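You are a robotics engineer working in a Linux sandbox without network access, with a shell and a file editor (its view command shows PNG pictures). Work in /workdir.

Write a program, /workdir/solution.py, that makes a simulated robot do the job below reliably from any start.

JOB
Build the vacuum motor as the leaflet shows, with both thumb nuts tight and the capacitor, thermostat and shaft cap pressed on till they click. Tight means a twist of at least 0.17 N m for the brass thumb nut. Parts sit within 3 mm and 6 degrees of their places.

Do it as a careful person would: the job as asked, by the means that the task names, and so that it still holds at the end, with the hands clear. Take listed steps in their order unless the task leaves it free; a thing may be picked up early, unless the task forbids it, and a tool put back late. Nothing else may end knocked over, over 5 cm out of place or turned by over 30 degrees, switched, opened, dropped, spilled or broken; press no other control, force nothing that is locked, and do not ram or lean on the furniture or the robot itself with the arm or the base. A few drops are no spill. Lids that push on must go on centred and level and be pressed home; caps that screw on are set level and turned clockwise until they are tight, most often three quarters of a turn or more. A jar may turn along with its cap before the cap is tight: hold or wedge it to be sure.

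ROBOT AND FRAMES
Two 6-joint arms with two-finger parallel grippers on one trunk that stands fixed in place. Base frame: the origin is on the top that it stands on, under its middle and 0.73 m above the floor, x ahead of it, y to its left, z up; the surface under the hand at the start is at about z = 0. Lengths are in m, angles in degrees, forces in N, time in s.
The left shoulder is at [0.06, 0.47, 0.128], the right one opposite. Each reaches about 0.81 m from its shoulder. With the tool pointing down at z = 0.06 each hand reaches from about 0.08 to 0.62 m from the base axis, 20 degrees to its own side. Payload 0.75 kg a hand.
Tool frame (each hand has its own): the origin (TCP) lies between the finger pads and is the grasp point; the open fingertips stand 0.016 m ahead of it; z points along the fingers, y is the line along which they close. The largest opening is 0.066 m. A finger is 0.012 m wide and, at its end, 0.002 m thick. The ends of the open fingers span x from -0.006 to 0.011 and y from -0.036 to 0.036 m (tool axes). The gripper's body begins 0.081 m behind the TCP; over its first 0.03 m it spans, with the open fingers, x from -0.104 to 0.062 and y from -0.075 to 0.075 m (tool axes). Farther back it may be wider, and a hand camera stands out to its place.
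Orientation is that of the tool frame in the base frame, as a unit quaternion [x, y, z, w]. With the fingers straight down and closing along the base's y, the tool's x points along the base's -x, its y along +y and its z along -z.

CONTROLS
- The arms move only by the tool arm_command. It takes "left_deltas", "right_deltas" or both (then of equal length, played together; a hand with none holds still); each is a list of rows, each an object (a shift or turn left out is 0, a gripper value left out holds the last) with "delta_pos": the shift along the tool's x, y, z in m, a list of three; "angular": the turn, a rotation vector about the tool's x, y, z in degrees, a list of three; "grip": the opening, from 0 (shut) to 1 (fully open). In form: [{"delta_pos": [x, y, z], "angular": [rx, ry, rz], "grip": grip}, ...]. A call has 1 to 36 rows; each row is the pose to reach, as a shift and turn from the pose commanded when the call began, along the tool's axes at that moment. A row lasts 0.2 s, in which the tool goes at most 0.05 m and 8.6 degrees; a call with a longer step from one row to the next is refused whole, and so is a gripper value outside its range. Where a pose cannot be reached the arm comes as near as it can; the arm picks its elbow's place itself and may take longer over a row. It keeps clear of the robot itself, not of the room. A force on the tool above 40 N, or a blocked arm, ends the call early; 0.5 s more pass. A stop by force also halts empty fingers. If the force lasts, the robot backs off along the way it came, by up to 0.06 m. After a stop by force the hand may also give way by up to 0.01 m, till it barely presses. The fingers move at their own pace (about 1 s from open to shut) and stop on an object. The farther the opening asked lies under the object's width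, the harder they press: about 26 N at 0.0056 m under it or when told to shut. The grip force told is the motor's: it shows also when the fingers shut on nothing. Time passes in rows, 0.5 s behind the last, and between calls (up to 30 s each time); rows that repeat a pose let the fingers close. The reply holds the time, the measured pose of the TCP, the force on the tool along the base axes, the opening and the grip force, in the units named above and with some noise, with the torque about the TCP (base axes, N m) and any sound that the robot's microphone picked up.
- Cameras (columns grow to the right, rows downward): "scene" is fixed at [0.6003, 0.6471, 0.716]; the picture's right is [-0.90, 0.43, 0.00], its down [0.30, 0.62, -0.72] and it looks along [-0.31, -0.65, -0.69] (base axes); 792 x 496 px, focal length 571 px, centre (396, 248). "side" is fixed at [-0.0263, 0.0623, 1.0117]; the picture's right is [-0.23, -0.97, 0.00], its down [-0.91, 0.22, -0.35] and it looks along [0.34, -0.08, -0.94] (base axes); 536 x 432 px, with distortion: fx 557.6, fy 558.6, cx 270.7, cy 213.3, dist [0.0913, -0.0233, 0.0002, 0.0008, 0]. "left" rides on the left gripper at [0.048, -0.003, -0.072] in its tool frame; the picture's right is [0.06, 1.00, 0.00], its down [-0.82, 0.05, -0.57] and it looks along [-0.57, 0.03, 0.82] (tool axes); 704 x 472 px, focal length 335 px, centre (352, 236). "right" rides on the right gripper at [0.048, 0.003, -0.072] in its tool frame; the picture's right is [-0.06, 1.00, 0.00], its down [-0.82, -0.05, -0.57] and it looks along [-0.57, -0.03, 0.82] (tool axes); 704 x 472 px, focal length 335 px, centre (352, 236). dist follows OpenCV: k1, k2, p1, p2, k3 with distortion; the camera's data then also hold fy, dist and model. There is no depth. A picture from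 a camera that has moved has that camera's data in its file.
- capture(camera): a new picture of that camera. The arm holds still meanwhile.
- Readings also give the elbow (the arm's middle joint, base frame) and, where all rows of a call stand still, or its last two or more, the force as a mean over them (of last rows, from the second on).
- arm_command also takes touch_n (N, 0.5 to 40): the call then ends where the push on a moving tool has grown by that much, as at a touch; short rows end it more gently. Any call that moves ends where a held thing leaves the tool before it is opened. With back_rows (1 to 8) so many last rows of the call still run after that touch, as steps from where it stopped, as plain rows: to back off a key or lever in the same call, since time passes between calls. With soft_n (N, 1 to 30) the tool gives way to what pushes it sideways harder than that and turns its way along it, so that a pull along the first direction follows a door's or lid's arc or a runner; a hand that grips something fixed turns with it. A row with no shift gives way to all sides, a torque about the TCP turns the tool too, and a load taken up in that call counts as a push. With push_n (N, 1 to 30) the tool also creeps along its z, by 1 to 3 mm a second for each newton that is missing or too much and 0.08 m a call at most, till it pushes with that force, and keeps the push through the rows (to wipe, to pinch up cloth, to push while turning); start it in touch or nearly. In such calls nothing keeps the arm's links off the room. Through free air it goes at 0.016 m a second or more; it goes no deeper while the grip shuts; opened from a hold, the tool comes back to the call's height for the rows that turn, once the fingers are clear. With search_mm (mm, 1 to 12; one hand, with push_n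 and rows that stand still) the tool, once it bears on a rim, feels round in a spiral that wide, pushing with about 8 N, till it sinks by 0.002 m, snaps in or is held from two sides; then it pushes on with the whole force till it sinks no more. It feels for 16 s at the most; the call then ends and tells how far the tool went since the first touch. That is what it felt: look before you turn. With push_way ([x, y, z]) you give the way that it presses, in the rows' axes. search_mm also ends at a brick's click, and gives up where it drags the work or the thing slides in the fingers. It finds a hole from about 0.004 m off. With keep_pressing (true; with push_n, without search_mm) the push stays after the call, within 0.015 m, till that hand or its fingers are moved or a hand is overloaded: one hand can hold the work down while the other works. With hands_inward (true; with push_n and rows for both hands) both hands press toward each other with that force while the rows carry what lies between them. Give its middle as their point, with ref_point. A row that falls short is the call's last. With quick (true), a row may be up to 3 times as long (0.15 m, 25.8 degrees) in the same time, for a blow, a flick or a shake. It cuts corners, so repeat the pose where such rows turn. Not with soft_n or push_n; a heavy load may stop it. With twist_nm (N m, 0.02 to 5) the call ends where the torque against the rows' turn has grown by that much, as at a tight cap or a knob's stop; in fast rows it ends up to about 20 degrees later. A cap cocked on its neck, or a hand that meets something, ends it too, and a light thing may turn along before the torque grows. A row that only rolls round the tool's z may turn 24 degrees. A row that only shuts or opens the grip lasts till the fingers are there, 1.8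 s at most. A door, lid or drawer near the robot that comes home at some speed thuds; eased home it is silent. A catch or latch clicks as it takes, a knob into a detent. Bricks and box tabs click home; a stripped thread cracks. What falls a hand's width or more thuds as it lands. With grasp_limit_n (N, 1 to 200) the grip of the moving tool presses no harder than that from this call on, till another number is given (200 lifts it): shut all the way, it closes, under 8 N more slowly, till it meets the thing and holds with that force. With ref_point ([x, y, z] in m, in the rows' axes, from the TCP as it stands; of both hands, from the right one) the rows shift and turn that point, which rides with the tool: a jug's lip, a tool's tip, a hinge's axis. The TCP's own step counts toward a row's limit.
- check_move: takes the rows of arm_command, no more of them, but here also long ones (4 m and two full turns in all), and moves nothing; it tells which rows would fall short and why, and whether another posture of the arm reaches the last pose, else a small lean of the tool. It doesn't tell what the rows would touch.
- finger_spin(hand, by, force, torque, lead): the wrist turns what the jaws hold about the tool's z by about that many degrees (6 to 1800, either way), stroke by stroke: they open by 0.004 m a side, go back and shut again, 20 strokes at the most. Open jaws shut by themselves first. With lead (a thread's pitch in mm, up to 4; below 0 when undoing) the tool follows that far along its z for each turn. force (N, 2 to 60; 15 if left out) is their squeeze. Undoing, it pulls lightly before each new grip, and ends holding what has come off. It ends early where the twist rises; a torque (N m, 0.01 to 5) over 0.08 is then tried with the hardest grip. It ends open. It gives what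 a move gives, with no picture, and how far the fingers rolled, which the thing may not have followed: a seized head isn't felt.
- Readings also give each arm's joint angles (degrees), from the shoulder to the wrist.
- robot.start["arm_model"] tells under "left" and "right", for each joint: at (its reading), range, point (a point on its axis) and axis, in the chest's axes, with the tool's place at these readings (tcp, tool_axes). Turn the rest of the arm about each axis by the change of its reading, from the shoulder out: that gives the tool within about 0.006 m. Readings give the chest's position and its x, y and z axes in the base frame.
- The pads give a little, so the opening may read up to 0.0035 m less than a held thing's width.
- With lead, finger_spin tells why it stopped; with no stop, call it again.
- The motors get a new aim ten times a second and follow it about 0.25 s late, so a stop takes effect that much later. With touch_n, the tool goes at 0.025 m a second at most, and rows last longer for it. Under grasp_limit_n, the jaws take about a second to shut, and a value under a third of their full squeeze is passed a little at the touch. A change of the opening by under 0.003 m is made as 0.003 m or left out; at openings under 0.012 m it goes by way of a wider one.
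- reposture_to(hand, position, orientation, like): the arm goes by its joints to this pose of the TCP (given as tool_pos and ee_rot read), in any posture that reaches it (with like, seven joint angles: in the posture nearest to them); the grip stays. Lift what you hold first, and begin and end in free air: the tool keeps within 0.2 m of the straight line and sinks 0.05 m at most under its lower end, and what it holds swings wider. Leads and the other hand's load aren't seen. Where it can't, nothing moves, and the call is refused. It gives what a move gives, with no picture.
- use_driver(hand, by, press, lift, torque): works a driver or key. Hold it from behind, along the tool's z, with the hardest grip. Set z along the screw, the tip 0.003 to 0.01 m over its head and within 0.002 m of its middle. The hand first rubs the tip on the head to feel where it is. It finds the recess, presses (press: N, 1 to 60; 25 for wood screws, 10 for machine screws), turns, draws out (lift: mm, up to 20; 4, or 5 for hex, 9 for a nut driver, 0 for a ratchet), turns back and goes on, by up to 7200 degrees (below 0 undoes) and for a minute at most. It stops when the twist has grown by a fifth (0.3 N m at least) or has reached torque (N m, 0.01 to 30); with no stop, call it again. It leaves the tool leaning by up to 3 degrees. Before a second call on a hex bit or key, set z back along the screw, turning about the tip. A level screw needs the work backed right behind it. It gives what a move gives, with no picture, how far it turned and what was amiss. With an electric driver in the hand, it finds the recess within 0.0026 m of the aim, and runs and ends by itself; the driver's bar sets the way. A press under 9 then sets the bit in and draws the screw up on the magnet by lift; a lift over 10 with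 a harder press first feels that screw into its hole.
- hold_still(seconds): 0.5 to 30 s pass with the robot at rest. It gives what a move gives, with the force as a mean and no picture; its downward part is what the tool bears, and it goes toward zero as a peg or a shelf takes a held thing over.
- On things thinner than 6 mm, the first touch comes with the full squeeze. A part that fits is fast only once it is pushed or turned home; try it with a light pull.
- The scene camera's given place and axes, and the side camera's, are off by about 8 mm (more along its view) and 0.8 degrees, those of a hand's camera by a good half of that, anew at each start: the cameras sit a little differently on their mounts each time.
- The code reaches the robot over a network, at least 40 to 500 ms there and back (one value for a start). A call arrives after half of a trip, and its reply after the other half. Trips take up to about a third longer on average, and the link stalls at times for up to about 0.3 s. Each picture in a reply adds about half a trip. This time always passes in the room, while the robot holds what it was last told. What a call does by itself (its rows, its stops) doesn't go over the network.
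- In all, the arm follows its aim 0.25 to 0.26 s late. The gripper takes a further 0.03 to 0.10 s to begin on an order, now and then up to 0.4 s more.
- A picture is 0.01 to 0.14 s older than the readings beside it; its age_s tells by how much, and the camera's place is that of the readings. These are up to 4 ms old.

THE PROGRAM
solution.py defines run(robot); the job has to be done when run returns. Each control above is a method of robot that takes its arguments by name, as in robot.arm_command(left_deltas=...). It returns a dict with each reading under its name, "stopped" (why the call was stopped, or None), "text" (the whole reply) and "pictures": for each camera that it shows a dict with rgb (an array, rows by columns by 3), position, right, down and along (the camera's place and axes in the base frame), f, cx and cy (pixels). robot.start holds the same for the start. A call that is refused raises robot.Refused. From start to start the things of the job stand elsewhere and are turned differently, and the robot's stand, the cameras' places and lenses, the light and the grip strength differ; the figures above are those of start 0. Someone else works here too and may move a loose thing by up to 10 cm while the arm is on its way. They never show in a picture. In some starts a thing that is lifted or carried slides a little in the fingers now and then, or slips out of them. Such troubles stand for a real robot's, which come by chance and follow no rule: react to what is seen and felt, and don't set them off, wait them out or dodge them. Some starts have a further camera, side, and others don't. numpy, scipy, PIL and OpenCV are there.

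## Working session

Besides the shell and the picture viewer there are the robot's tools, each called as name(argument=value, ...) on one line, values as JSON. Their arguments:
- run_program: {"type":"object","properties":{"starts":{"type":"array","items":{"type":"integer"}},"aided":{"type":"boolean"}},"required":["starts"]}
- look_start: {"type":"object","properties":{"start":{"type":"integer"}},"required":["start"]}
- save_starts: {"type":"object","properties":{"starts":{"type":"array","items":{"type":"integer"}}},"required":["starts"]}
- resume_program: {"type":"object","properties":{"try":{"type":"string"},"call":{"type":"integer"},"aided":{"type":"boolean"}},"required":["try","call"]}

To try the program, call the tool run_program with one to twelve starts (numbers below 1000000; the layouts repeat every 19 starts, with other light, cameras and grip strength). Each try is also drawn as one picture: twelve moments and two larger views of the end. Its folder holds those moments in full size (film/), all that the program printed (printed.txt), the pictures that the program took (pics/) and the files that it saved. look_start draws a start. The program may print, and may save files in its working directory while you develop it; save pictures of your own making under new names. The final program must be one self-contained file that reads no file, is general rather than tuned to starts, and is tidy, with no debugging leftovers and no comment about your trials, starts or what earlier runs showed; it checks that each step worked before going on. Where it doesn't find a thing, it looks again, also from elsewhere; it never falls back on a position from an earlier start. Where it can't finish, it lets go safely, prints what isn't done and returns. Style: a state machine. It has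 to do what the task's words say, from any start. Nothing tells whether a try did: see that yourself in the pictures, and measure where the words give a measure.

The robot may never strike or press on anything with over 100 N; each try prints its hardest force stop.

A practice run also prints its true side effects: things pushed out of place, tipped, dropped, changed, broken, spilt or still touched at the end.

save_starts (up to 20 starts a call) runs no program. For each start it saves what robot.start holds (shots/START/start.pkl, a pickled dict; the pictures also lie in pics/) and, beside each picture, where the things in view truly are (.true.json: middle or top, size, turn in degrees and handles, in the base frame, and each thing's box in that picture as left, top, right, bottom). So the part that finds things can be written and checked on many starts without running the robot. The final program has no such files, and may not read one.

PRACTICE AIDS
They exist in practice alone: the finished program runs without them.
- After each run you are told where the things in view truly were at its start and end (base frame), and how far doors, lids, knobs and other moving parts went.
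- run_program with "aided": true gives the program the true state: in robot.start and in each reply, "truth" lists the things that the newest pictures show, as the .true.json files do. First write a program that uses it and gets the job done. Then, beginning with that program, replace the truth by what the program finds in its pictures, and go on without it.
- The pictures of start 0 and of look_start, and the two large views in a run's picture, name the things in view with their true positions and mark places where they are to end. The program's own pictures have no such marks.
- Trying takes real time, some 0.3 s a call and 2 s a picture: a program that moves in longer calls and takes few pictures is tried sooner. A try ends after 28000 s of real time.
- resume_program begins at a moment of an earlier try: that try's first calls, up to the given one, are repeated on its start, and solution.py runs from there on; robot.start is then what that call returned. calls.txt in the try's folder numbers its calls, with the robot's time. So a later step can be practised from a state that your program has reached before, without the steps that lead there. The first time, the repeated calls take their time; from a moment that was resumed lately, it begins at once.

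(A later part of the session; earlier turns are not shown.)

```bash
cd /workdir && ls && wc -l src/* && cat build.sh && cat harness.py && cat exp.py && nproc && free -m
```

```text
__pycache__
an1.py
build.sh
cal1.pkl
col.pkl
crop.py
dbg
dbg.py
dev.py
ed.py
exp.py
harness.py
kin.py
lg.sh
meas.py
mfit.py
mon.txt
obs.pkl
off.py
p1.py
p2.py
p3.py
p4.py
pics
plot.py
resume.txt
runs
shots
sm.sh
solution.py
src
src_bak_028
src_bak_030
start0
t1.py
t10.py
t11.py
t12.py
t13.py
t14.py
t15.py
t16.py
t17.py
t18.py
t19.py
t2.py
t20.py
t21.py
t22.py
t23.py
t24.py
t25.py
t26.py
t27.py
t28.py
t29.py
t3.py
t30.py
t31.py
t32.py
t33.py
t34.py
t35.py
t4.py
t5.py
t6.py
t7.py
t8.py
t9.py
v
    87 src/10_geom.py
   226 src/20_shape.py
    65 src/30_parts.py
    67 src/35_kinds.py
   217 src/40_see.py
   288 src/50_arm.py
   170 src/60_scene.py
   316 src/65_spot.py
   148 src/70_plan.py
    41 src/75_steps.py
   150 src/80_track.py
   410 src/90_job.py
  2185 total
#!/bin/bash
# build.sh [extra files]: concatenates src and extras into solution.py
cd /workdir; cat src/*.py "$@" > solution.py; python3 -m py_compile solution.py && wc -l solution.py


# ======== DEV HARNESS
import pickle, io, os, time, traceback, json
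np.set_printoptions(precision=1, suppress=True, linewidth=200)
class Proxy:
    def __init__(s, r, n=0): s._r, s.n, s.t, s.start, s.Refused = r, n, 0, r.start, r.Refused
    def __getattr__(s, k):
        f = getattr(s._r, k)
        def call(**kw):
            s.n += 1; out = f(**kw); s.t = out.get('t', s.t); s.last = out
            odd = [l for l in out['text'].split('\n') if not re.match(r't:|left_|right_|chest |(left|right) joints allow', l)]
            if k != 'capture' and (out.get('stopped') or odd): LOG('  !', k, out.get('stopped'), odd)
            return out
        return call
def _shared():
    d = {}
    for k, v in list(globals().items()):
        if isinstance(v, (Shape, Hull)) or (isinstance(v, type) and k[0].isupper() and v.__module__ == Job.__module__): d['g:' + k] = v
    for i, v in enumerate(RODS): d[f'r:{i}'] = v
    for k, v in KINDS.items(): d['k:' + k] = v
    for i, v in enumerate(STEPS): d[f's:{i}'] = v
    return d
def _new(cls): return cls.__new__(cls)
def snapshot(obj, path):
    ids = {id(v): k for k, v in _shared().items()}; ids[id(_new)] = 'new'
    class P(pickle.Pickler):
        def persistent_id(s, o):
            if isinstance(o, Proxy): return 'robot'
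            if isinstance(o, Picture): return 'none'
            return ids.get(id(o))
        def reducer_override(s, o):
            if id(type(o)) in ids and not isinstance(o, BaseException):
                st = dict(o.__dict__)
                if isinstance(o, Job): st['pictures'] = []
                if isinstance(o, Site): st.update(known={}, stances={})
                if isinstance(o, Arm): st['reply'] = {k: v for k, v in st['reply'].items() if k != 'pictures'}
                return _new, (type(o),), st
            return NotImplemented
    with open(path, 'wb') as f: P(f).dump(obj)
def unsnap(path, robot):
    d = {**_shared(), 'robot': robot, 'none': None, 'new': _new}
    class U(pickle.Unpickler):
        def persistent_load(s, k): return d[k]
    return U(open(path, 'rb')).load()
_log = []
def LOG(*a):
    with open('log.txt', 'a') as f: print(ROBOT.n, f'{ROBOT.t:.0f}s', *a, file=f)
def mm(v): return np.round(np.asarray(v) * 1e3, 1)
def show_pose(F): return f'{mm(F[:3,3])} {np.round(np.degrees(turn_vector(F[:3,:3])),1)}'
def draw(picture, bodies, name):
    k = 2; im = cv2.resize(picture.rgb, None, fx=k, fy=k, interpolation=cv2.INTER_CUBIC)
    for j, (mem, fr, scr) in enumerate(bodies):
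        P, T = visible_edges(picture, mem, fr, scr, limit=1500); uv = picture.project(apply(fr, P))
        for u, v in (uv[picture.in_view(uv)] + .5) * k - .5:
            cv2.circle(im, (int(round(u * 16)), int(round(v * 16))), 11, [(255, 0, 255), (0, 255, 255)][j % 2], -1, cv2.LINE_AA, 4)
    os.makedirs('dbg', exist_ok=True); cv2.imwrite(f'dbg/{name}.jpg', im[..., ::-1])
_fal = fit_and_learn; _drawn = [None, []]
def fit_and_learn(picture, members, predict, doubt, noise, **o):
    out = _fal(picture, members, predict, doubt, noise, **o)
    if len(doubt) < 30:
        if _drawn[0] is not picture: _drawn[:] = picture, []
        _drawn[1].append((members, out[0].frame, o.get('screens', ())))
        draw(picture, _drawn[1], f'{ROBOT.n:04d}_{picture.arm.name}')
        LOG(f'    fit {picture.arm.name[0]} n{len(members)} {out[0].score:.2f} shown {out[0].shown:.2f} d', mm(gap(predict(np.zeros(len(doubt))), out[0].frame)[:3]))
    return out
_exam = Job.examine
def examine(job, last):
    o = _exam(job, last); draw(o.view, [([(o.kind.shape, np.eye(4))], inverse(o.view.camera) @ o.frame, ())], f'{ROBOT.n:04d}_{o.view.arm.name}')
    LOG(f'    seen {o.kind.name} q{o.quality:.2f} lead {o.lead:.2f} n{len(job.pictures)} at', mm(o.centre), 'moved', mm(o.centre - job.thing.centre), f'{o.kind.difference(o.frame, job.thing.frame):.0f}deg tilt {angle_between(o.frame[:3,2],Z):.0f}', f'mark {o.mark:.2f}' if o.mark else ''); return o
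Job.examine = examine
def wrap_state(name):
    f = getattr(Job, name)
    def g(self):
        os.makedirs('snap', exist_ok=True); snapshot((self, name), f'snap/{ROBOT.n}.pkl') if not os.path.exists(f'snap/{ROBOT.n}.pkl') else None
        if STOP(self, name): raise KeyboardInterrupt
        try: out = f(self)
        except (Trouble, ROBOT.Refused) as t: LOG('  TROUBLE', t); print('TROUBLE', ROBOT.n, self.todo[0].kind.name if self.todo else '', name, t); raise
        if name == 'screw':
            a = self.carry.arm; w = inverse(self.carry.goal) @ a.wrist_at(a.tool) @ shift(z=TIP[2]); LOG(f'   stroke {self.turned:.0f} tips{mm(w[:3,3])} w{a.width*1e3:.1f} tw', *TW); TW.clear()
        if name == 'plan' and self.move: mv = self.move; LOG('  move', mv.arm.name, 'lean', mv.grasp.lean, mv.grasp.grip, f'cost {mv.cost:.1f}', 'goal' if mv.target is self.goal else mm(mv.end[:3, 3]))
        return out
    g.__name__ = name; setattr(Job, name, g)
_glide, _press, _watch = Arm.glide, Arm.press, Job.watch
def state_of(a):
    r = a.reply; c = JOB.carry
    return (f"off {show_pose(c.offset)} " if c and c.members and c.arm is a else '') + f"F{r[a.name+'_contact_force']} M{r[a.name+'_moment']} w{a.width*1e3:.1f} {r['stopped'] or ''} {a.sounds or ''}"
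def glide(a, goal, **o):
    out = _glide(a, goal, **o); g = gap(goal @ shift(*TIP), a.tool @ shift(*TIP))
    LOG('   glide', a.name[0], 'miss', mm(g[:3]), np.degrees(g[3:]).round(1), state_of(a)); return out
def press(a, goal, force, **o):
    out = _press(a, goal, force, **o); LOG('   press', force, state_of(a)); return out
def watch(job):
    out = _watch(job); c = job.carry; LOG('  WATCH', show_pose(c.offset), 'play', show_pose(c.play), 'held', show_pose(c.grasp.frame @ c.held)); return out
_send = Arm.send
def send(a, aims, grip=None):
    q0, a0, sag = a.joints.copy(), a.aim.copy(), a.sag.copy(); out = _send(a, aims, grip); r = a.reply
    with open('sends.pkl', 'ab') as f: pickle.dump((ROBOT.n, a.name, q0, a0, np.array(aims), a.joints.copy(), sag, r[a.name + '_contact_force'], r[a.name + '_moment'], ROBOT.t, out), f)
    return out
Arm.send = send
TW = []
_shove, _shows, _check, _pot = Arm.shove, Scene.shows, Carry.check, print_on_top
_send2 = Arm.send
def send2(a, aims, grip=None):
    _send2(a, aims, grip)
    if JOB.released and JOB.sweep and len(aims) in (2, 6) and grip is None and JOB.carry and a.width < .023: TW.append(f'{a.twist*100:.0f}')
Arm.send = send2
def shove(a, goal): _shove(a, goal); LOG('   shove', state_of(a))
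_fit = fit; _last = [None]
def fit(*a, **o): _last[0] = (_fit(*a, **o), a); return _last[0][0]
def shows(sc, picture, shape, seat):
    out = _shows(sc, picture, shape, seat); f, a = _last[0]
    if len(a[1]) == 1:
        _drawn[1].append((a[1], f.frame, a[4])); draw(picture, _drawn[1], f'{ROBOT.n:04d}_{picture.arm.name}')
        LOG(f'  SHOWS {picture.arm.name[0]} {out} {f.score:.2f} shown {f.shown:.2f}', show_pose(inverse(a[2] @ shift(*shape.centre)) @ f.frame @ shift(*shape.centre)))
    else: LOG(f'  SHOWS {picture.arm.name[0]} no motor {f.score:.2f} shown {f.shown:.2f}')
    return out
def check(c, picture):
    before = c.held; _check(c, picture); LOG('  CHECK held', show_pose(c.grasp.frame @ c.held), f'w{c.arm.width*1e3:.1f}', 'SLID' if np.linalg.norm(gap(before @ shift(*c.kind.shape.centre), c.held @ shift(*c.kind.shape.centre))[:3]) > 0.0025 else '')
Arm.shove, Scene.shows, Carry.check = shove, shows, check
Arm.glide, Arm.press, Job.watch = glide, press, watch
import fcntl, ctypes, resource
def _locked(f):
    def g(*a, **k):
        while True:
            for i in range(3):
                with open(f'/tmp/heavy{i}.lock', 'w') as h:
                    try: fcntl.flock(h, fcntl.LOCK_EX | fcntl.LOCK_NB)
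                    except OSError: continue
                    try: return f(*a, **k)
                    finally: ctypes.CDLL('libc.so.6').malloc_trim(0)
            import select; select.select([], [], [], 0.5)
    return g
Job.take_stock, Scene.calibrate = _locked(Job.take_stock), _locked(Scene.calibrate)
def STOP(job, name): return False
def PREP(job): pass
def run(robot):
    global ROBOT, JOB
    src = open('/workdir/src/90_job.py').read().split('--- states', 1)[1]
    names = set(re.findall(r'def (\w+)\(self\):', src)) & (set(re.findall(r'self\.(\w+)\b(?!\()', open('/workdir/src/90_job.py').read())) | {'survey'})
    for name in names: wrap_state(name)
    try:
        if robot.start['t'] > 0.5:
            d, n = open('/workdir/resume.txt').read().split(); ROBOT = Proxy(robot, int(n))
            job, state = unsnap(f'/workdir/runs/{d}/snap/{n}.pkl', ROBOT)
        else:
            ROBOT = Proxy(robot); job, state = Job(ROBOT), 'survey'
        JOB = job; PREP(job)
        job.run(getattr(job, state))
    except KeyboardInterrupt: pass
    except Exception: LOG(traceback.format_exc()); print(traceback.format_exc()[-400:])
    print('calls', ROBOT.n, 't', ROBOT.t)
def PREP(job):
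    for k,v in dict(pictures=[],twist=0).items(): vars(job).setdefault(k,v)
2
               total        used        free      shared  buff/cache   available
Mem:            3984         358        3354          13         500        3626
Swap:              0           0           0
```

```bash
cd /workdir && cat src/50_arm*
```

```text
# ---------------------------------------------------------------- the hand's shape, in its tool frame

OPENING = 0.066
TIP = np.array([2.5, 0, 17]) * MM
FINGER_SECTIONS = [(17.6, -2.5, 7.5, 0, 2), (-25, -17.5, 21, 4, 22), (-47, -27, 33, 6, 27), (-75, -17, 26, 8, 27)]


def corners(xs, ys, zs):
    return np.array([(x, y, z) for x in xs for y in ys for z in zs], float) * MM


FINGER = [Hull(np.vstack([corners((x0, x1), (y0, y1), [z]) for z, x0, x1, y0, y1 in FINGER_SECTIONS[i:i + 2]])) for i in range(3)]
WHOLE_FINGER = Hull(np.vstack([piece.points for piece in FINGER]))
BODY = [Hull(points) for points in (
    corners((-17, 26), (-77, 77), (-103, -73)), corners((25, 64), (-10, 10), (-92, -71)),
    corners((-36, 28), (-28, 28), (-150, -80)), corners((-36, 36), (-36, 36), (-265, -150)),
    np.vstack([corners([x], (-27, 27), [z]) for x, z in
               ((-98, -101), (-114, -130), (-70, -148), (-52, -116), (-30, -115), (-30, -140))]))]


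def fingers_at(opening):
    """The pieces of both fingers, each with its place in the tool frame."""
    return [(piece, np.diag([1, side, 1, 1]) @ shift(y=opening / 2)) for piece in FINGER for side in SIDES]


def hand_at(tool, opening):
    return [(piece, tool @ place) for piece, place in fingers_at(opening)] + [(piece, tool) for piece in BODY]


@functools.lru_cache(maxsize=64)
def hand_corners(opening):
    return np.vstack([apply(place, piece.points) for piece, place in fingers_at(opening)]), np.vstack([piece.points for piece in BODY])


def hand_distances(points, tool, opening):
    """How far the nearest of the points lie from the fingers and from the body of a hand at that pose."""
    x, y, z = local = tool[:3, :3].T @ (points - tool[:3, 3]).T
    low, high = (z < 0.04) & (abs(x) < 0.05) & (abs(y) < opening / 2 + 0.045), (z < -0.04) & (abs(y) < 0.11) & (x < 0.1)
    fingers = WHOLE_FINGER.distances(np.array([x[low], abs(y[low]) - opening / 2, z[low]])).min(initial=0.04)
    local = local[:, high]
    return np.array([fingers, min(piece.distances(local).min(initial=0.04) for piece in BODY)])


def finger_edges(opening):
    lines = []
    for side in SIDES:
        def at(x, y, z):
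            return x, side * (opening / MM / 2 + y), z
        lines += [(at(-2.3, -0.3, 16), at(7.4, -0.3, 16)), (at(-2.3, -0.3, 16), at(-19.8, 4.6, -32.5)),
                  (at(7.4, 1.7, 16), at(14, 15.8, -16.5))]
    return Wire(*lines)


def tool_axes(lean, towards, roll=0):
    """The fingers point down, leant towards a heading; with no roll the camera is under the hand."""
    return about(Z, towards) @ about(Y, 180 - lean) @ about(Z, roll)


# ---------------------------------------------------------------- the arms

class Trouble(Exception):
    """A step went wrong in a way that a new look may mend."""


class Slip(Trouble):
    """The fingers lost their hold."""


class Arm:
    """One arm. Joint angles are in degrees as the motors read them; tool poses are true ones."""

    LOWEST = np.array([-165, -95, 25, -150, 14, -168.0])
    HIGHEST = np.array([165, 66, 168, 150, 121, 168.0])
    SAG = np.array([0, -0.85, -0.5, 0, 0.1, 0])
    FRICTION = np.array([0.19, 0.62, 0.48, 0.14, 0.24, 0.22])
    STIFFNESS = np.array([63, 250, 280, 43, 75, 9.0])
    ERROR_SPREAD = np.r_[0.9, 0.8, 0.9, 2.2, 1.6, 2.1, [0.45] * 6, 1.3, 0.7, 1.0, [0.3] * 3]
    MIDDLE = np.array([0, 0, 80, 0, 85, 0])

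    def __init__(self, robot, name):
        self.robot, self.name = robot, name
        model = robot.start["arm_model"][name]
        points = np.array(model["point"])
        upper = points[3] - points[1]
        self.shoulder = np.round(points[1] + robot.start["chest position"], 3)
        self.side = np.sign(self.shoulder[1])
        self.lengths = np.linalg.norm([upper, points[5] - points[3], model["tcp"] - points[5]], axis=1)
        self.bend = model["at"][3] - angle_between(upper, points[5] - points[3])
        self.errors, self.sounds = np.zeros(len(self.ERROR_SPREAD)), []
        self.read(robot.start)
        self.lose_aim()
        self.mount = self.nominal_mount = None

    def forward(self, joints):
        waist, shoulder, elbow, twist, pitch, roll = np.moveaxis(joints, -1, 0)
        base = about(Z, waist)
        fore = base @ about(Y, shoulder + elbow)
        axes = fore @ about(Z, twist) @ about(Y, pitch) @ about(Z, roll)
        links = np.stack([(base @ about(Y, shoulder + self.bend))[..., 2], fore[..., 2], axes[..., 2]], -1)
        return pose(axes, self.shoulder + links @ self.lengths)

    def backward(self, frames):
        """Joint angles for one pose or many; a pose beyond reach gives an elbow below its limit."""
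        upper, fore, hand = self.lengths
        wrist = frames[..., :3, 3] - hand * frames[..., :3, 2] - self.shoulder
        reach = np.linalg.norm(wrist, axis=-1)
        waist, slant = np.arctan2(wrist[..., 1], wrist[..., 0]), np.arccos(wrist[..., 2] / reach)
        back = np.arccos(np.clip((upper ** 2 + reach ** 2 - fore ** 2) / (2 * upper * reach), -1, 1))
        ahead = np.arccos(np.clip((fore ** 2 + reach ** 2 - upper ** 2) / (2 * fore * reach), -1, 1))
        arm = about(Z, np.degrees(waist)) @ about(Y, np.degrees(slant + ahead))
        rest = np.swapaxes(arm, -1, -2) @ frames[..., :3, :3]
        angles = [waist, slant - back, back + ahead, np.arctan2(rest[..., 1, 2], rest[..., 0, 2]),
                  np.arccos(np.clip(rest[..., 2, 2], -1, 1)), np.arctan2(rest[..., 2, 1], -rest[..., 2, 0])]
        return np.degrees(np.stack(angles, -1)) + [0, -self.bend, self.bend, 0, 0, 0]

    def spare(self, joints):
        """How many degrees the joints stay inside their limits."""
        return np.minimum(joints - self.LOWEST, self.HIGHEST - joints).min(-1)

    def tool_at(self, joints, errors=None):
        """The true pose: the joints' readings are off in zero and in scale, and the hand sits a little askew."""
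        errors = self.errors if errors is None else errors
        true = joints + errors[:6] + errors[6:12] * np.radians(joints - self.MIDDLE)
        return self.forward(true) @ pose(turn(np.radians(errors[15:])), errors[12:15] * MM)

    def wrist_at(self, tool):
        """The frame whose z is the axis of the wrist's roll, for a tool pose."""
        return tool @ inverse(pose(turn(np.radians(self.errors[15:])), self.errors[12:15] * MM))

    def joints_for(self, tool, rounds=3):
        joints = self.backward(tool)
        for _ in range(rounds):
            joints = self.backward(tool @ inverse(self.tool_at(joints)) @ self.forward(joints))
        return joints

    def reaches(self, tool, margin=0.0):
        return self.spare(self.joints_for(tool)) > margin

    @property
    def tool(self):
        return self.tool_at(self.joints)

    def cloud(self, tool=None):
        """Points on the hand and the forearm."""
        tool = self.tool if tool is None else tool
        waist, shoulder = self.joints_for(tool)[:2]
        elbow = self.shoulder + self.lengths[0] * (about(Z, waist) @ about(Y, shoulder + self.bend))[:, 2]
        wrist = tool[:3, 3] - self.lengths[2] * tool[:3, 2]
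        forearm = apply(pose(swing(Z, elbow - wrist), wrist), post(0, 0, 0.04, 0, self.lengths[1]))
        return np.vstack([apply(place, piece.cloud) for piece, place in hand_at(tool, self.width)] + [forearm])

    def read(self, reply):
        axes = Rotation.from_quat(reply[f"{self.name}_ee_rot"]).as_matrix()
        self.joints = self.backward(pose(axes, reply[f"{self.name}_tool_pos"]))
        self.width = reply[f"{self.name}_width"]
        self.reply = reply
        self.sounds += re.findall("snap|click|pop", "".join(re.findall("heard:.*", reply["text"])))

    @property
    def clicked(self):
        return self.sounds[-1:] in (["snap"], ["click"])

    def jump(self, tool):
        """Goes through free air to a pose in such a way that the commanded pose is known afterwards."""
        aim = self.joints_for(tool) + self.SAG
        frame = self.forward(aim)
        self.read(self.robot.reposture_to(hand=self.name, position=frame[:3, 3].tolist(), like=np.insert(aim, 2, 0).tolist(),
                                          orientation=Rotation.from_matrix(frame[:3, :3]).as_quat().tolist()))
        self.aim, self.sag = aim, self.SAG.copy()

    def lose_aim(self):
        """After a stop the commanded pose is not known: it is taken to lie where the joints rest."""
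        self.sag = self.SAG.copy()
        self.aim = self.joints + self.sag

    def send(self, aims, grips=None):
        """Plays joint aims as rows, with one opening or one for each."""
        grips = np.broadcast_to(grips, len(aims))
        for first in range(0, len(aims), 36):
            back = inverse(self.forward(self.aim))
            rows = []
            for aim, grip in zip(aims[first:first + 36], grips[first:]):
                step = back @ self.forward(aim)
                rows.append({"delta_pos": step[:3, 3].tolist(), "angular": np.degrees(turn_vector(step[:3, :3])).tolist()})
                if grip is not None:
                    rows[-1]["grip"] = float(np.clip(grip / OPENING, 0, 1))
            self.read(self.robot.arm_command(**{f"{self.name}_deltas": rows}))
            self.aim = aim
            if self.reply["stopped"] or "out of reach" in self.reply["text"]:
                self.lose_aim()
                raise Slip("the part slipped") if "left the tool" in self.reply["text"] else Trouble("the arm was stopped")

    def rows_between(self, start, end, pace):
        samples = [self.forward(start + share * (end - start)) for share in np.linspace(0, 1, 9)]
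        steps = np.array([gap(a, b) for a, b in zip(samples, samples[1:])])
        shifts, turns = (8 * np.linalg.norm(part, axis=1).max() for part in (steps[:, :3], steps[:, 3:]))
        count = math.ceil(max(shifts / pace, math.degrees(turns) / 7.8, abs(end - start).max() / 14, 1))
        return [start + (end - start) * (row + 1) / count for row in range(count)]

    def follow(self, path, pace=0.04, grip=None, free=True):
        """Goes through joint readings, aiming past each by what sag and friction will hold back."""
        aims, aim, at = [], self.aim, self.joints
        for joints in path:
            way = np.clip((joints - at) / 0.1, -1, 1)
            lead = self.sag + way * self.FRICTION
            if abs(at + lead - aim).max() > 0.3:
                aims += self.rows_between(aim, at + lead, 0.04)
                aim = at + lead
            aims += self.rows_between(aim, joints + lead, pace)
            aim, at = joints + lead, joints
        self.send(aims + [aim], grip)
        if free:
            self.sag = self.sag + 0.8 * (path[-1] - self.joints)

    def line(self, goal):
        """Joint readings along the straight way to a pose."""
        start = self.tool
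        step = gap(start, goal)
        count = math.ceil(max(np.linalg.norm(step[:3]) / 0.015, np.linalg.norm(step[3:]) / 0.1, 1))
        path = [self.joints_for(nudge(start, step * (k + 1) / count)) for k in range(count)]
        if min(self.spare(joints) for joints in path) < -6 or abs(np.diff([self.joints] + path, axis=0)).max() > 40:
            raise Trouble("the way is out of reach")
        return path

    def glide(self, goal, **options):
        self.follow(self.line(goal), **options)

    def shove(self, goal):
        """Moves the aim on by as much as a pose lies from the present one."""
        aim = self.aim + self.joints_for(goal) - self.joints
        self.send(self.rows_between(self.aim, aim, 0.003) + [aim])

    def press(self, goal, force, rows=4):
        """Aims at a pose, and beyond it by as much as makes the joints push straight down with a force."""
        joints = self.joints_for(goal)
        rates = np.array([gap(self.forward(joints), self.forward(joints + 0.01 * each))[2] for each in np.eye(6)]) / math.radians(0.01)
        aim = joints + self.sag - np.degrees(force * rates / self.STIFFNESS)
        self.send(self.rows_between(self.aim, aim, 0.004) + [aim] * rows)

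    def relax(self):
        """Stops pressing."""
        self.send(self.rows_between(self.aim, self.joints + self.sag, 0.02))

    def grip(self, opening):
        self.send([self.aim], opening)

    def rolled(self, aim, roll):
        """Rows that roll the wrist alone from an aim to an angle."""
        return list(np.linspace(aim, np.r_[aim[:5], roll], math.ceil(abs(roll - aim[5]) / 22) + 1)[1:])

    def regrip(self, roll, opening):
        """Lets go, rolls to an angle and grips again."""
        back = [self.aim] + self.rolled(self.aim, roll)
        self.send(back + back[-1:], [opening] * len(back) + [0])

    @property
    def twist(self):
        """The torque against a clockwise turn, with the wrist's own friction in it."""
        return -self.tool[:3, 2] @ self.reply[f"{self.name}_moment"]

    def look(self):
        picture = Picture(self.robot.capture(camera=self.name)["pictures"][self.name], self)
        if self.mount is None:
            self.mount = self.nominal_mount = inverse(self.forward(self.joints)) @ picture.read
        picture.joints = self.joints = self.backward(picture.read @ inverse(self.nominal_mount))
        picture.width = self.width
        return self.mask_fingers(picture)

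    def mask_fingers(self, picture):
        picture.free[:] = 1
        for piece, place in fingers_at(picture.width):
            pixels = picture.project(apply(inverse(self.mount) @ place, piece.points))
            cv2.fillConvexPoly(picture.free, cv2.convexHull(np.round(pixels).astype(np.int32)), 0)
        picture.free = cv2.erode(picture.free, np.ones((5, 5), np.uint8))
        return picture

    def find_fingers(self, pictures):
        """Finds how the camera sits on the hand from the fingers, which stay sharp in a blend of pictures."""
        blend = Picture({**pictures[0].data, "rgb": np.mean([picture.rgb for picture in pictures], 0)})
        fingers, expected = [(finger_edges(pictures[0].width), np.eye(4))], inverse(self.nominal_mount)
        found = max((fit(blend, fingers, expected, certainty((5, 5, 10), 0.4), slide=45, start=shift(z=depth * MM) @ expected)
                     for depth in range(-21, 25, 3)), key=lambda found: found.score)
        self.mount = inverse(found.frame)
        for picture in pictures:
            self.mask_fingers(picture)
        return found.score
```

```bash
cd /workdir && cat src/90_job.py
```

```text
# ---------------------------------------------------------------- the job

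SURVEY = [(0.24, 0.42, 0.22, -10), (0.37, 0.40, 0.22, -5), (0.37, 0.22, 0.235, 3), (0.33, 0.07, 0.235, 7),
          (0.22, 0.05, 0.235, 0), (0.12, 0.07, 0.23, 0), (0.11, 0.24, 0.22, -5), (0.24, 0.24, 0.225, -10)]
HOUSING_VIEWS = [(0.28, 12, 0, 0), (0.25, 22, 0, 85), (0.25, 28, 50, 0), (0.34, 42, 0, 0), (0.25, 28, -50, 0),
                 (0.25, 22, 0, -85), (0.23, 32, 0, -150)]
ATTEMPTS = 6


class Job:
    """The state machine: each state is a method that returns the next one. Trouble in any state leads to recover."""

    def __init__(self, robot):
        self.robot = robot
        self.arms = [Arm(robot, name) for name in ("left", "right")]
        self.scene = Scene(self.arms)
        self.todo, self.unseen, self.troubles = list(STEPS), [], []
        self.thing = self.goal = self.move = self.carry = self.seat = self.sweep = None
        self.gates, self.pictures, self.released = [], [], False
        self.tours = self.moves = self.turned = self.twist = 0

    def run(self, state):
        while state:
            try:
                state = state()
            except (Trouble, self.robot.Refused) as trouble:
                self.troubles.append(str(trouble))
                state = self.recover if len(self.troubles) < ATTEMPTS + 3 else self.report

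    @property
    def step(self):
        return self.todo[0]

    # ------------------------------------------------------------ going and looking

    def go(self, arm, tool, opening=OPENING):
        """Takes a hand, with what it holds, through free air to a pose; returns False if there is no way."""
        carry = self.carry if self.carry and self.carry.arm is arm else None
        load = carry and (carry.kind.shape, carry.held)
        legs = self.scene.route(arm, tool, carry.grasp.width if carry else max(opening, arm.width), load)
        for leg in legs or ():
            arm.follow(leg, 0.03 if carry else 0.04, None if carry else opening)
        return legs is not None

    def park(self, arm):
        home = pose(tool_axes(0, 0), (0.25, arm.side * 0.42, 0.25))
        if np.linalg.norm(gap(arm.tool, home)[:3]) > 0.03 and not self.go(arm, home):
            raise Trouble("there is no way to the arm's resting place")

    def view(self, arm, tools):
        """A picture from the first of the poses that the hand can get to, or None."""
        obstacles = self.scene.obstacles()
        for tool in tools:
            if arm.reaches(tool) and min(self.scene.clearance(tool, OPENING, obstacles)) > 0.02 and self.go(arm, tool):
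                return arm.look()
        return None

    def tour(self, arm):
        """Pictures of the arm's half of the bench; no two tours take them from the same places."""
        aside = 0.03 * about(Z, 137.5 * self.tours)[:, 0] * (self.tours > 0)
        turned = 20 * math.sin(2 * self.tours)
        pictures = [self.view(arm, [pose(tool_axes(lean, turned), aside + (x, arm.side * y, z + up)) for up in (0, 0.025, 0.05)])
                    for x, y, z, lean in SURVEY]
        return [picture for picture in pictures if picture]

    def watch(self):
        """Looks at the held part and its goal with both hands."""
        carry = self.carry
        carry.drift(0.3)
        own, other = carry.arm.look(), self.scene.other(carry.arm).look()
        carry.check(own)
        if not any([carry.watch(own), carry.watch(other)]):
            raise Trouble("the motor is not where it was")

    def let_go(self, opening, rise):
        arm, self.carry = self.carry.arm, None
        arm.grip(opening)
        arm.glide(shift(z=rise) @ arm.tool, pace=0.015)

    def lay(self, site, frame):
        """Leaves the held part on the bench."""
        carry, arm = self.carry, self.carry.arm
        if not self.go(arm, shift(z=0.035) @ carry.tool_for(frame, carry.grasp.frame)):
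            raise Trouble("there is no way to the part's resting place")
        carry.check(arm.look())
        tool = carry.tool_for(frame)
        arm.glide(shift(z=0.008) @ tool, pace=0.01)
        arm.glide(shift(z=-0.004) @ tool, pace=0.004, free=False)
        arm.relax()
        self.thing, self.pictures = Thing(carry.kind, carry.part, mark=self.thing.mark), []
        self.scene.things.append(self.thing)
        self.let_go(site.opening(carry.grasp), site.rise)

    # ------------------------------------------------------------ states: finding

    def survey(self):
        """Looks over the bench with both hands, and learns the arms' errors from views of the housing."""
        scene, overview, close_ups = self.scene, [], []
        for arm in self.arms[::-1]:
            arm.jump(pose(tool_axes(10, -arm.side * 30), (0.28, arm.side * 0.3, 0.27)))
            self.park(arm)
        for arm in self.arms:
            pictures = self.tour(arm)
            arm.find_fingers(pictures)
            overview += pictures
            deck = find_deck(overview, scene) if scene.housing is None else apply(scene.housing, DECK * MM * Z)
            for distance, lean, aside, roll in HOUSING_VIEWS:
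                axes = tool_axes(lean, heading(deck - arm.shoulder) + arm.side * aside, arm.side * roll)
                picture = self.view(arm, [viewpoint(arm, deck, distance, axes)])
                if picture:
                    close_ups.append(picture)
                    if scene.housing is None:
                        scene.put_housing(sight_housing(picture, scene, deck))
            self.park(arm)
        self.tours += 1
        if scene.calibrate([copy.copy(picture) for picture in close_ups]) < 6:
            self.scene = Scene(self.arms)
            raise Trouble("the housing was not found")
        scene.mat = find_mat(overview)
        return self.choose if self.take_stock(overview) else self.search

    def search(self):
        """Looks over the bench anew, a second time from other places if a part is missing."""
        pictures = []
        for _ in range(2):
            for arm in self.arms:
                pictures += self.tour(arm)
                self.park(arm)
            self.tours += 1
            self.scene.find_motor(pictures)
            if self.take_stock(pictures):
                break
        kind = self.step.kind
        if self.released and sum(thing.kind is kind for thing in self.scene.things) < sum(step.kind is kind for step in self.todo):
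            if self.step.ending == "screw" and self.twist < math.inf:
                return self.revisit
            self.unseen.append(kind.name)
            return self.tick_off
        self.released = False
        return self.choose

    def take_stock(self, pictures):
        """Finds the loose parts in pictures; returns whether all are there."""
        stock = {kind: sum(step.kind is kind for step in self.todo) if kind.grips else 1 for kind in KINDS.values()}
        self.scene.things = [Thing(seen.kind, seen.frame, seen.slant) for seen in spot(pictures, self.scene, stock)]
        return sum(bool(thing.kind.grips) for thing in self.scene.things) == len(self.todo)

    # ------------------------------------------------------------ states: fetching

    def choose(self):
        """Picks the part for the next step."""
        goal = apply(self.scene.housing @ self.step.place, np.zeros(3))
        things = [thing for thing in self.scene.things if thing.kind is self.step.kind]
        if not things:
            raise Trouble("the part was not found")
        self.thing = min(things, key=lambda thing: np.linalg.norm(thing.centre - goal))
        self.pictures, self.moves, self.turned, self.twist = [], 0, 0, 0
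        return self.plan

    def plan(self):
        """Plans the part's next move: to the motor, or to a place where it can be taken with a better grasp."""
        self.goal, self.moves = self.step.site(self.scene, self.thing), self.moves + 1
        self.move = next_move(self.scene, self.thing, self.goal)
        if self.move is None or self.moves > 12:
            raise Trouble("no grasp was found")
        return self.approach

    def approach(self):
        """Looks at the part from near by and from over it, and from the sides while its pose is in doubt."""
        scene, move, thing, arm = self.scene, self.move, self.thing, self.move.arm
        self.park(scene.other(arm))
        over = shift(z=move.source.rise) @ move.start @ move.grasp.frame
        near = self.view(arm, [viewpoint(arm, thing.centre, away + thing.kind.shape.radius, over[:3, :3]) for away in (0.15, 0.2)])
        if not self.go(arm, over):
            raise Trouble("there is no way to the part")
        last = [picture for picture in (near, arm.look()) if picture]
        found = self.examine(last)
        while len(self.pictures) < 3 and (found.lead < 0.15 or not (self.pictures or alike(found, thing)) or not found.marked):
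            known = [found.centre - picture.camera[:3, 3] for picture in self.pictures + last]
            cloud = apply(found.frame, thing.kind.shape.cloud[::9])
            picture = self.view(arm, lookout(scene, arm, cloud, scene.bodies(), scene.obstacles(), known)[:6])
            if not picture:
                break
            self.pictures.append(picture)
            found = self.examine(last)
        self.thing = scene.things[scene.things.index(thing)] = Thing(found.kind, found.frame, found.slant, found.mark)
        start = thing.kind.nearest_twin(found.frame, move.start)
        if np.linalg.norm(found.centre - thing.centre) > 0.008 or np.linalg.norm(gap(start, move.start)[3:]) > 0.12:
            return self.plan
        if np.linalg.norm(gap(arm.tool, over)[:3]) > 0.02 and not self.go(arm, over):
            raise Trouble("there is no way to the part")
        move.start = start
        return self.grasp

    def examine(self, last):
        """The part as the close pictures show it; its exact place is taken from the last that has all of it in view."""
        scene, thing, pictures = self.scene, self.thing, self.pictures + last
        seen = spot(pictures, scene, {thing.kind: 1}, thing)
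        clearest = seen and max(last[::-1], key=lambda picture: min(share_in_view(picture, seen[0]), 0.9))
        found = seen and sharpened(seen[0], with_odds(clearest, scene))
        if not found or found.quality < 0.3:
            raise Trouble("the part is not where it was")
        found.lead = seen[0].lead
        if thing.kind.shape is CAPACITOR:
            found.mark = thing.mark * (thing.frame[:3, 2] @ found.frame[:3, 2]) + sum(print_on_top(each, scene, found) for each in pictures)
            if found.mark < 0:
                found.frame, found.mark = found.frame @ thing.kind.over, -found.mark
        return found

    def grasp(self):
        """Takes the part, lifts it and looks how it sits in the fingers."""
        move, arm = self.move, self.move.arm
        tool = move.start @ move.grasp.frame
        up = unit(Z - tool[2, 1] * tool[:3, 1])
        arm.glide(shift(*up * 0.025) @ tool, grip=move.source.opening(move.grasp))
        arm.glide(shift(*up * 0.008) @ tool, pace=0.008)
        arm.glide(tool, pace=0.005, free=False)
        arm.relax()
        arm.grip(0)
        self.scene.things.remove(self.thing)
        self.carry = Carry(self.scene, move)
        self.carry.held[:3, 3] += (apply(inverse(arm.tool) @ tool, TIP) - TIP) * [1, 0, 1]
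        arm.glide(shift(z=0.035) @ tool, pace=0.01)
        self.carry.check(arm.look())
        return self.bring if move.target is self.goal else self.put_down

    def put_down(self):
        """Leaves the part where it can be taken with a better grasp."""
        self.lay(self.move.target, self.move.end)
        return self.plan

    # ------------------------------------------------------------ states: fitting

    def bring(self):
        """Holds the part over its place, and the other hand's camera beside it."""
        scene, move, carry, step = self.scene, self.move, self.carry, self.step
        arm, helper = move.arm, scene.other(move.arm)
        self.seat, self.gates = shift(z=-step.drop) @ inverse(scene.housing) @ move.end, list(step.gates)
        height, mates = self.gates[0]
        carry.aim_at(shift(z=height) @ self.seat, mates)
        if not self.go(arm, shift(z=HOVER) @ carry.tool_for(carry.goal, move.grasp.frame)):
            raise Trouble("there is no way to the motor")
        lowest = shift(z=-HOVER - height) @ arm.tool
        obstacles = np.vstack([scene.obstacles(), arm.cloud(), arm.cloud(lowest), apply(carry.part, carry.kind.shape.cloud)])
        target = apply(carry.goal, post(0, 0, 0.008, 0.002, 0.015))
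        views = lookout(scene, helper, target, hand_at(arm.tool, move.grasp.width) + scene.bodies(), obstacles,
                        [target.mean(0) - (arm.tool @ arm.mount)[:3, 3]])
        if not any(self.go(helper, tool) for tool in views[:8]):
            raise Trouble("the other hand finds no view")
        return self.insert

    def insert(self):
        """Takes the part through its next gate; where it meets a rim, tries places round about."""
        carry, arm = self.carry, self.carry.arm
        height, mates = self.gates[0]
        carry.aim_at(shift(z=height) @ self.seat, mates)
        self.watch()
        arm.glide(carry.tool_at(0.010), pace=0.008)
        self.watch()
        for attempt in range(16):
            aside = 0.0005 * math.sqrt(attempt) * about(Z, 137.5 * attempt)[:2, 0]
            arm.glide(carry.tool_at(0.004, aside), pace=0.004)
            if carry.sink(-0.004, aside, 0.0018):
                del self.gates[0]
                return self.insert if self.gates else self.lower
            arm.glide(carry.tool_at(0.010, aside), pace=0.008, free=False)
            if attempt % 3 == 2:
                carry.aim_at(carry.place, mates if attempt % 2 else [])
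                self.watch()
        raise Trouble("the part does not go in")

    def lower(self):
        """Takes the part down to its seat, or a nut to the start of its thread."""
        carry, arm, step = self.carry, self.carry.arm, self.step
        aside, slack = carry.offset[:2, 3], 0.006 if step.ending == "click" else 0.005
        bottom = -THREAD_START - 0.002 if step.ending == "screw" else step.drop - step.gates[-1][0] - 0.002
        for attempt in range(6):
            stages = np.arange(bottom, carry.offset[2, 3] - 0.004, 0.015)[:0:-1]
            if all(carry.sink(stage, aside, 0.004) for stage in stages) and carry.sink(bottom, aside, slack):
                return {"rest": self.release, "click": self.click, "screw": self.centre}[step.ending]
            aside = aside / 2 + 0.001 * about(Z, 137.5 * attempt)[:2, 0]
            arm.glide(carry.tool_at(min(carry.offset[2, 3] + 0.006, -0.001), aside), pace=0.004, free=False)
            self.watch()
        raise Trouble("the part sticks on its way down")

    def click(self):
        """Presses harder and harder until the part is heard to click."""
        carry, arm = self.carry, self.carry.arm
        for force in (12, 17, 22, 27, 32, 36):
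            if not arm.clicked:
                arm.press(carry.tool_at(-self.step.gates[-1][0], carry.offset[:2, 3]), force)
        if not arm.clicked:
            raise Trouble("the part does not click")
        return self.release

    def centre(self):
        """Sets the wrist's axis on that of the nut, and finds how far the hand can roll."""
        scene, carry, arm = self.scene, self.carry, self.carry.arm
        wide = carry.grasp.width + 0.006
        arm.relax()
        self.released = True
        arm.grip(wide)
        wrist = arm.wrist_at(arm.tool)
        axes = swing(wrist[:3, 2], -carry.spot[:3, 2]) @ wrist[:3, :3]
        arm.glide(pose(axes, carry.goal[:3, 3] - axes[:, 2] * TIP[2]) @ inverse(wrist) @ arm.tool, pace=0.003)
        obstacles, self.sweep = scene.obstacles(), []
        for way in SIDES:
            joints = arm.joints
            for _ in range(18):
                further = joints + way * 5 * np.eye(6)[5]
                if abs(further[5]) < 163 and min(scene.clearance(arm.tool_at(further), wide, obstacles)) > 0.0015:
                    joints = further
            self.sweep.append(joints[5] + way * 2)
        return self.screw

    def screw(self):
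        """Turns the nut on by one sweep of the wrist, in steps that get smaller as the twist grows."""
        arm, width, (start, end) = self.carry.arm, self.carry.grasp.width, self.sweep
        arm.regrip(start, width + 0.006)
        while arm.aim[5] < end - 1:
            if arm.width < width - 0.0035:
                raise Trouble("the nut is not between the fingers")
            before = self.twist
            step = min(70 * (FULL_TWIST + 0.06 - before), 21, end - arm.aim[5])
            arm.send(arm.rolled(arm.aim, arm.aim[5] + step) * (2 if before < 0.09 else 6))
            self.twist = max(arm.twist, before - 0.02)
            if arm.twist > (LEAST_TWIST if before > LEAST_TWIST else FULL_TWIST):
                self.twist = math.inf
                return self.release
        self.turned += end - start
        if self.turned > MOST_TURNING:
            raise Trouble("the nut does not get tight")
        return self.screw if abs(apply(arm.tool, TIP)[2] - self.carry.goal[2, 3]) < 0.003 else self.centre

    def revisit(self):
        """Takes the hand back to a nut that is on its stud but not tight."""
        scene, move = self.scene, self.move
        if not self.go(move.arm, shift(z=0.03) @ scene.housing @ self.seat @ move.grasp.frame, move.grasp.width + 0.01):
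            raise Trouble("there is no way to the nut")
        self.carry, self.turned = Carry(scene, move), 0
        self.carry.aim_at(shift(z=self.step.gates[0][0]) @ self.seat, [])
        if not self.carry.watch(move.arm.look()):
            raise Trouble("the motor is not where it was")
        return self.centre

    def release(self):
        self.carry.arm.relax()
        self.released = True
        self.let_go(self.goal.opening(self.move.grasp), self.goal.rise)
        return self.inspect

    def inspect(self):
        """Checks that the part sits in its place, from further places if it is not seen at once."""
        scene, shape, arm = self.scene, self.step.kind.shape, self.move.arm
        if any([scene.shows(each.look(), shape, self.seat) for each in self.arms]):
            return self.tick_off
        self.park(scene.other(arm))
        views = lookout(scene, arm, apply(scene.housing @ self.seat, shape.cloud[::9]), scene.bodies(), scene.obstacles())
        for first in (0, 6, 12):
            picture = self.view(arm, views[first:first + 6])
            if picture and scene.shows(picture, shape, self.seat):
                return self.tick_off
        raise Trouble("the part is not seen in its place")

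    def tick_off(self):
        self.scene.built.append((self.todo.pop(0).kind.shape, self.seat))
        self.scene.failed.clear()
        self.troubles, self.released = [], False
        for arm in self.arms:
            arm.sounds.clear()
        return self.choose if self.todo else self.retire

    # ------------------------------------------------------------ states: mending and ending

    def recover(self):
        """Gets the hands out of the work, lays back what is held, and starts the step afresh with a new look."""
        carry, move = self.carry, self.move
        if move:
            self.scene.failed.append((move.arm, move.grasp))
        if carry and (self.released or not carry.holds or len(self.troubles) > ATTEMPTS):
            self.let_go(min(carry.grasp.width + 0.008, OPENING), carry.way_up(self.step) + 0.03)
        elif carry:
            carry.arm.glide(shift(z=carry.way_up(self.step)) @ carry.arm.tool, pace=0.008, free=False)
            self.park(self.scene.other(carry.arm))
            self.lay(move.source, move.start)
        for arm in self.arms:
            self.park(arm)
            arm.jump(arm.tool)
            arm.sounds.clear()
        return self.report if len(self.troubles) >= ATTEMPTS else self.survey if self.scene.housing is None else self.search

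    def retire(self):
        for arm in self.arms:
            self.park(arm)
        return self.report

    def report(self):
        if self.todo:
            print(f"Stopped, since {self.troubles[-1]}. Not fitted: {', '.join(step.kind.name for step in self.todo)}.")
        else:
            print("The motor is built.")
        if self.unseen:
            print(f"Fitted, but not seen in place afterwards: {', '.join(self.unseen)}.")


def run(robot):
    job = Job(robot)
    job.run(job.survey)
```

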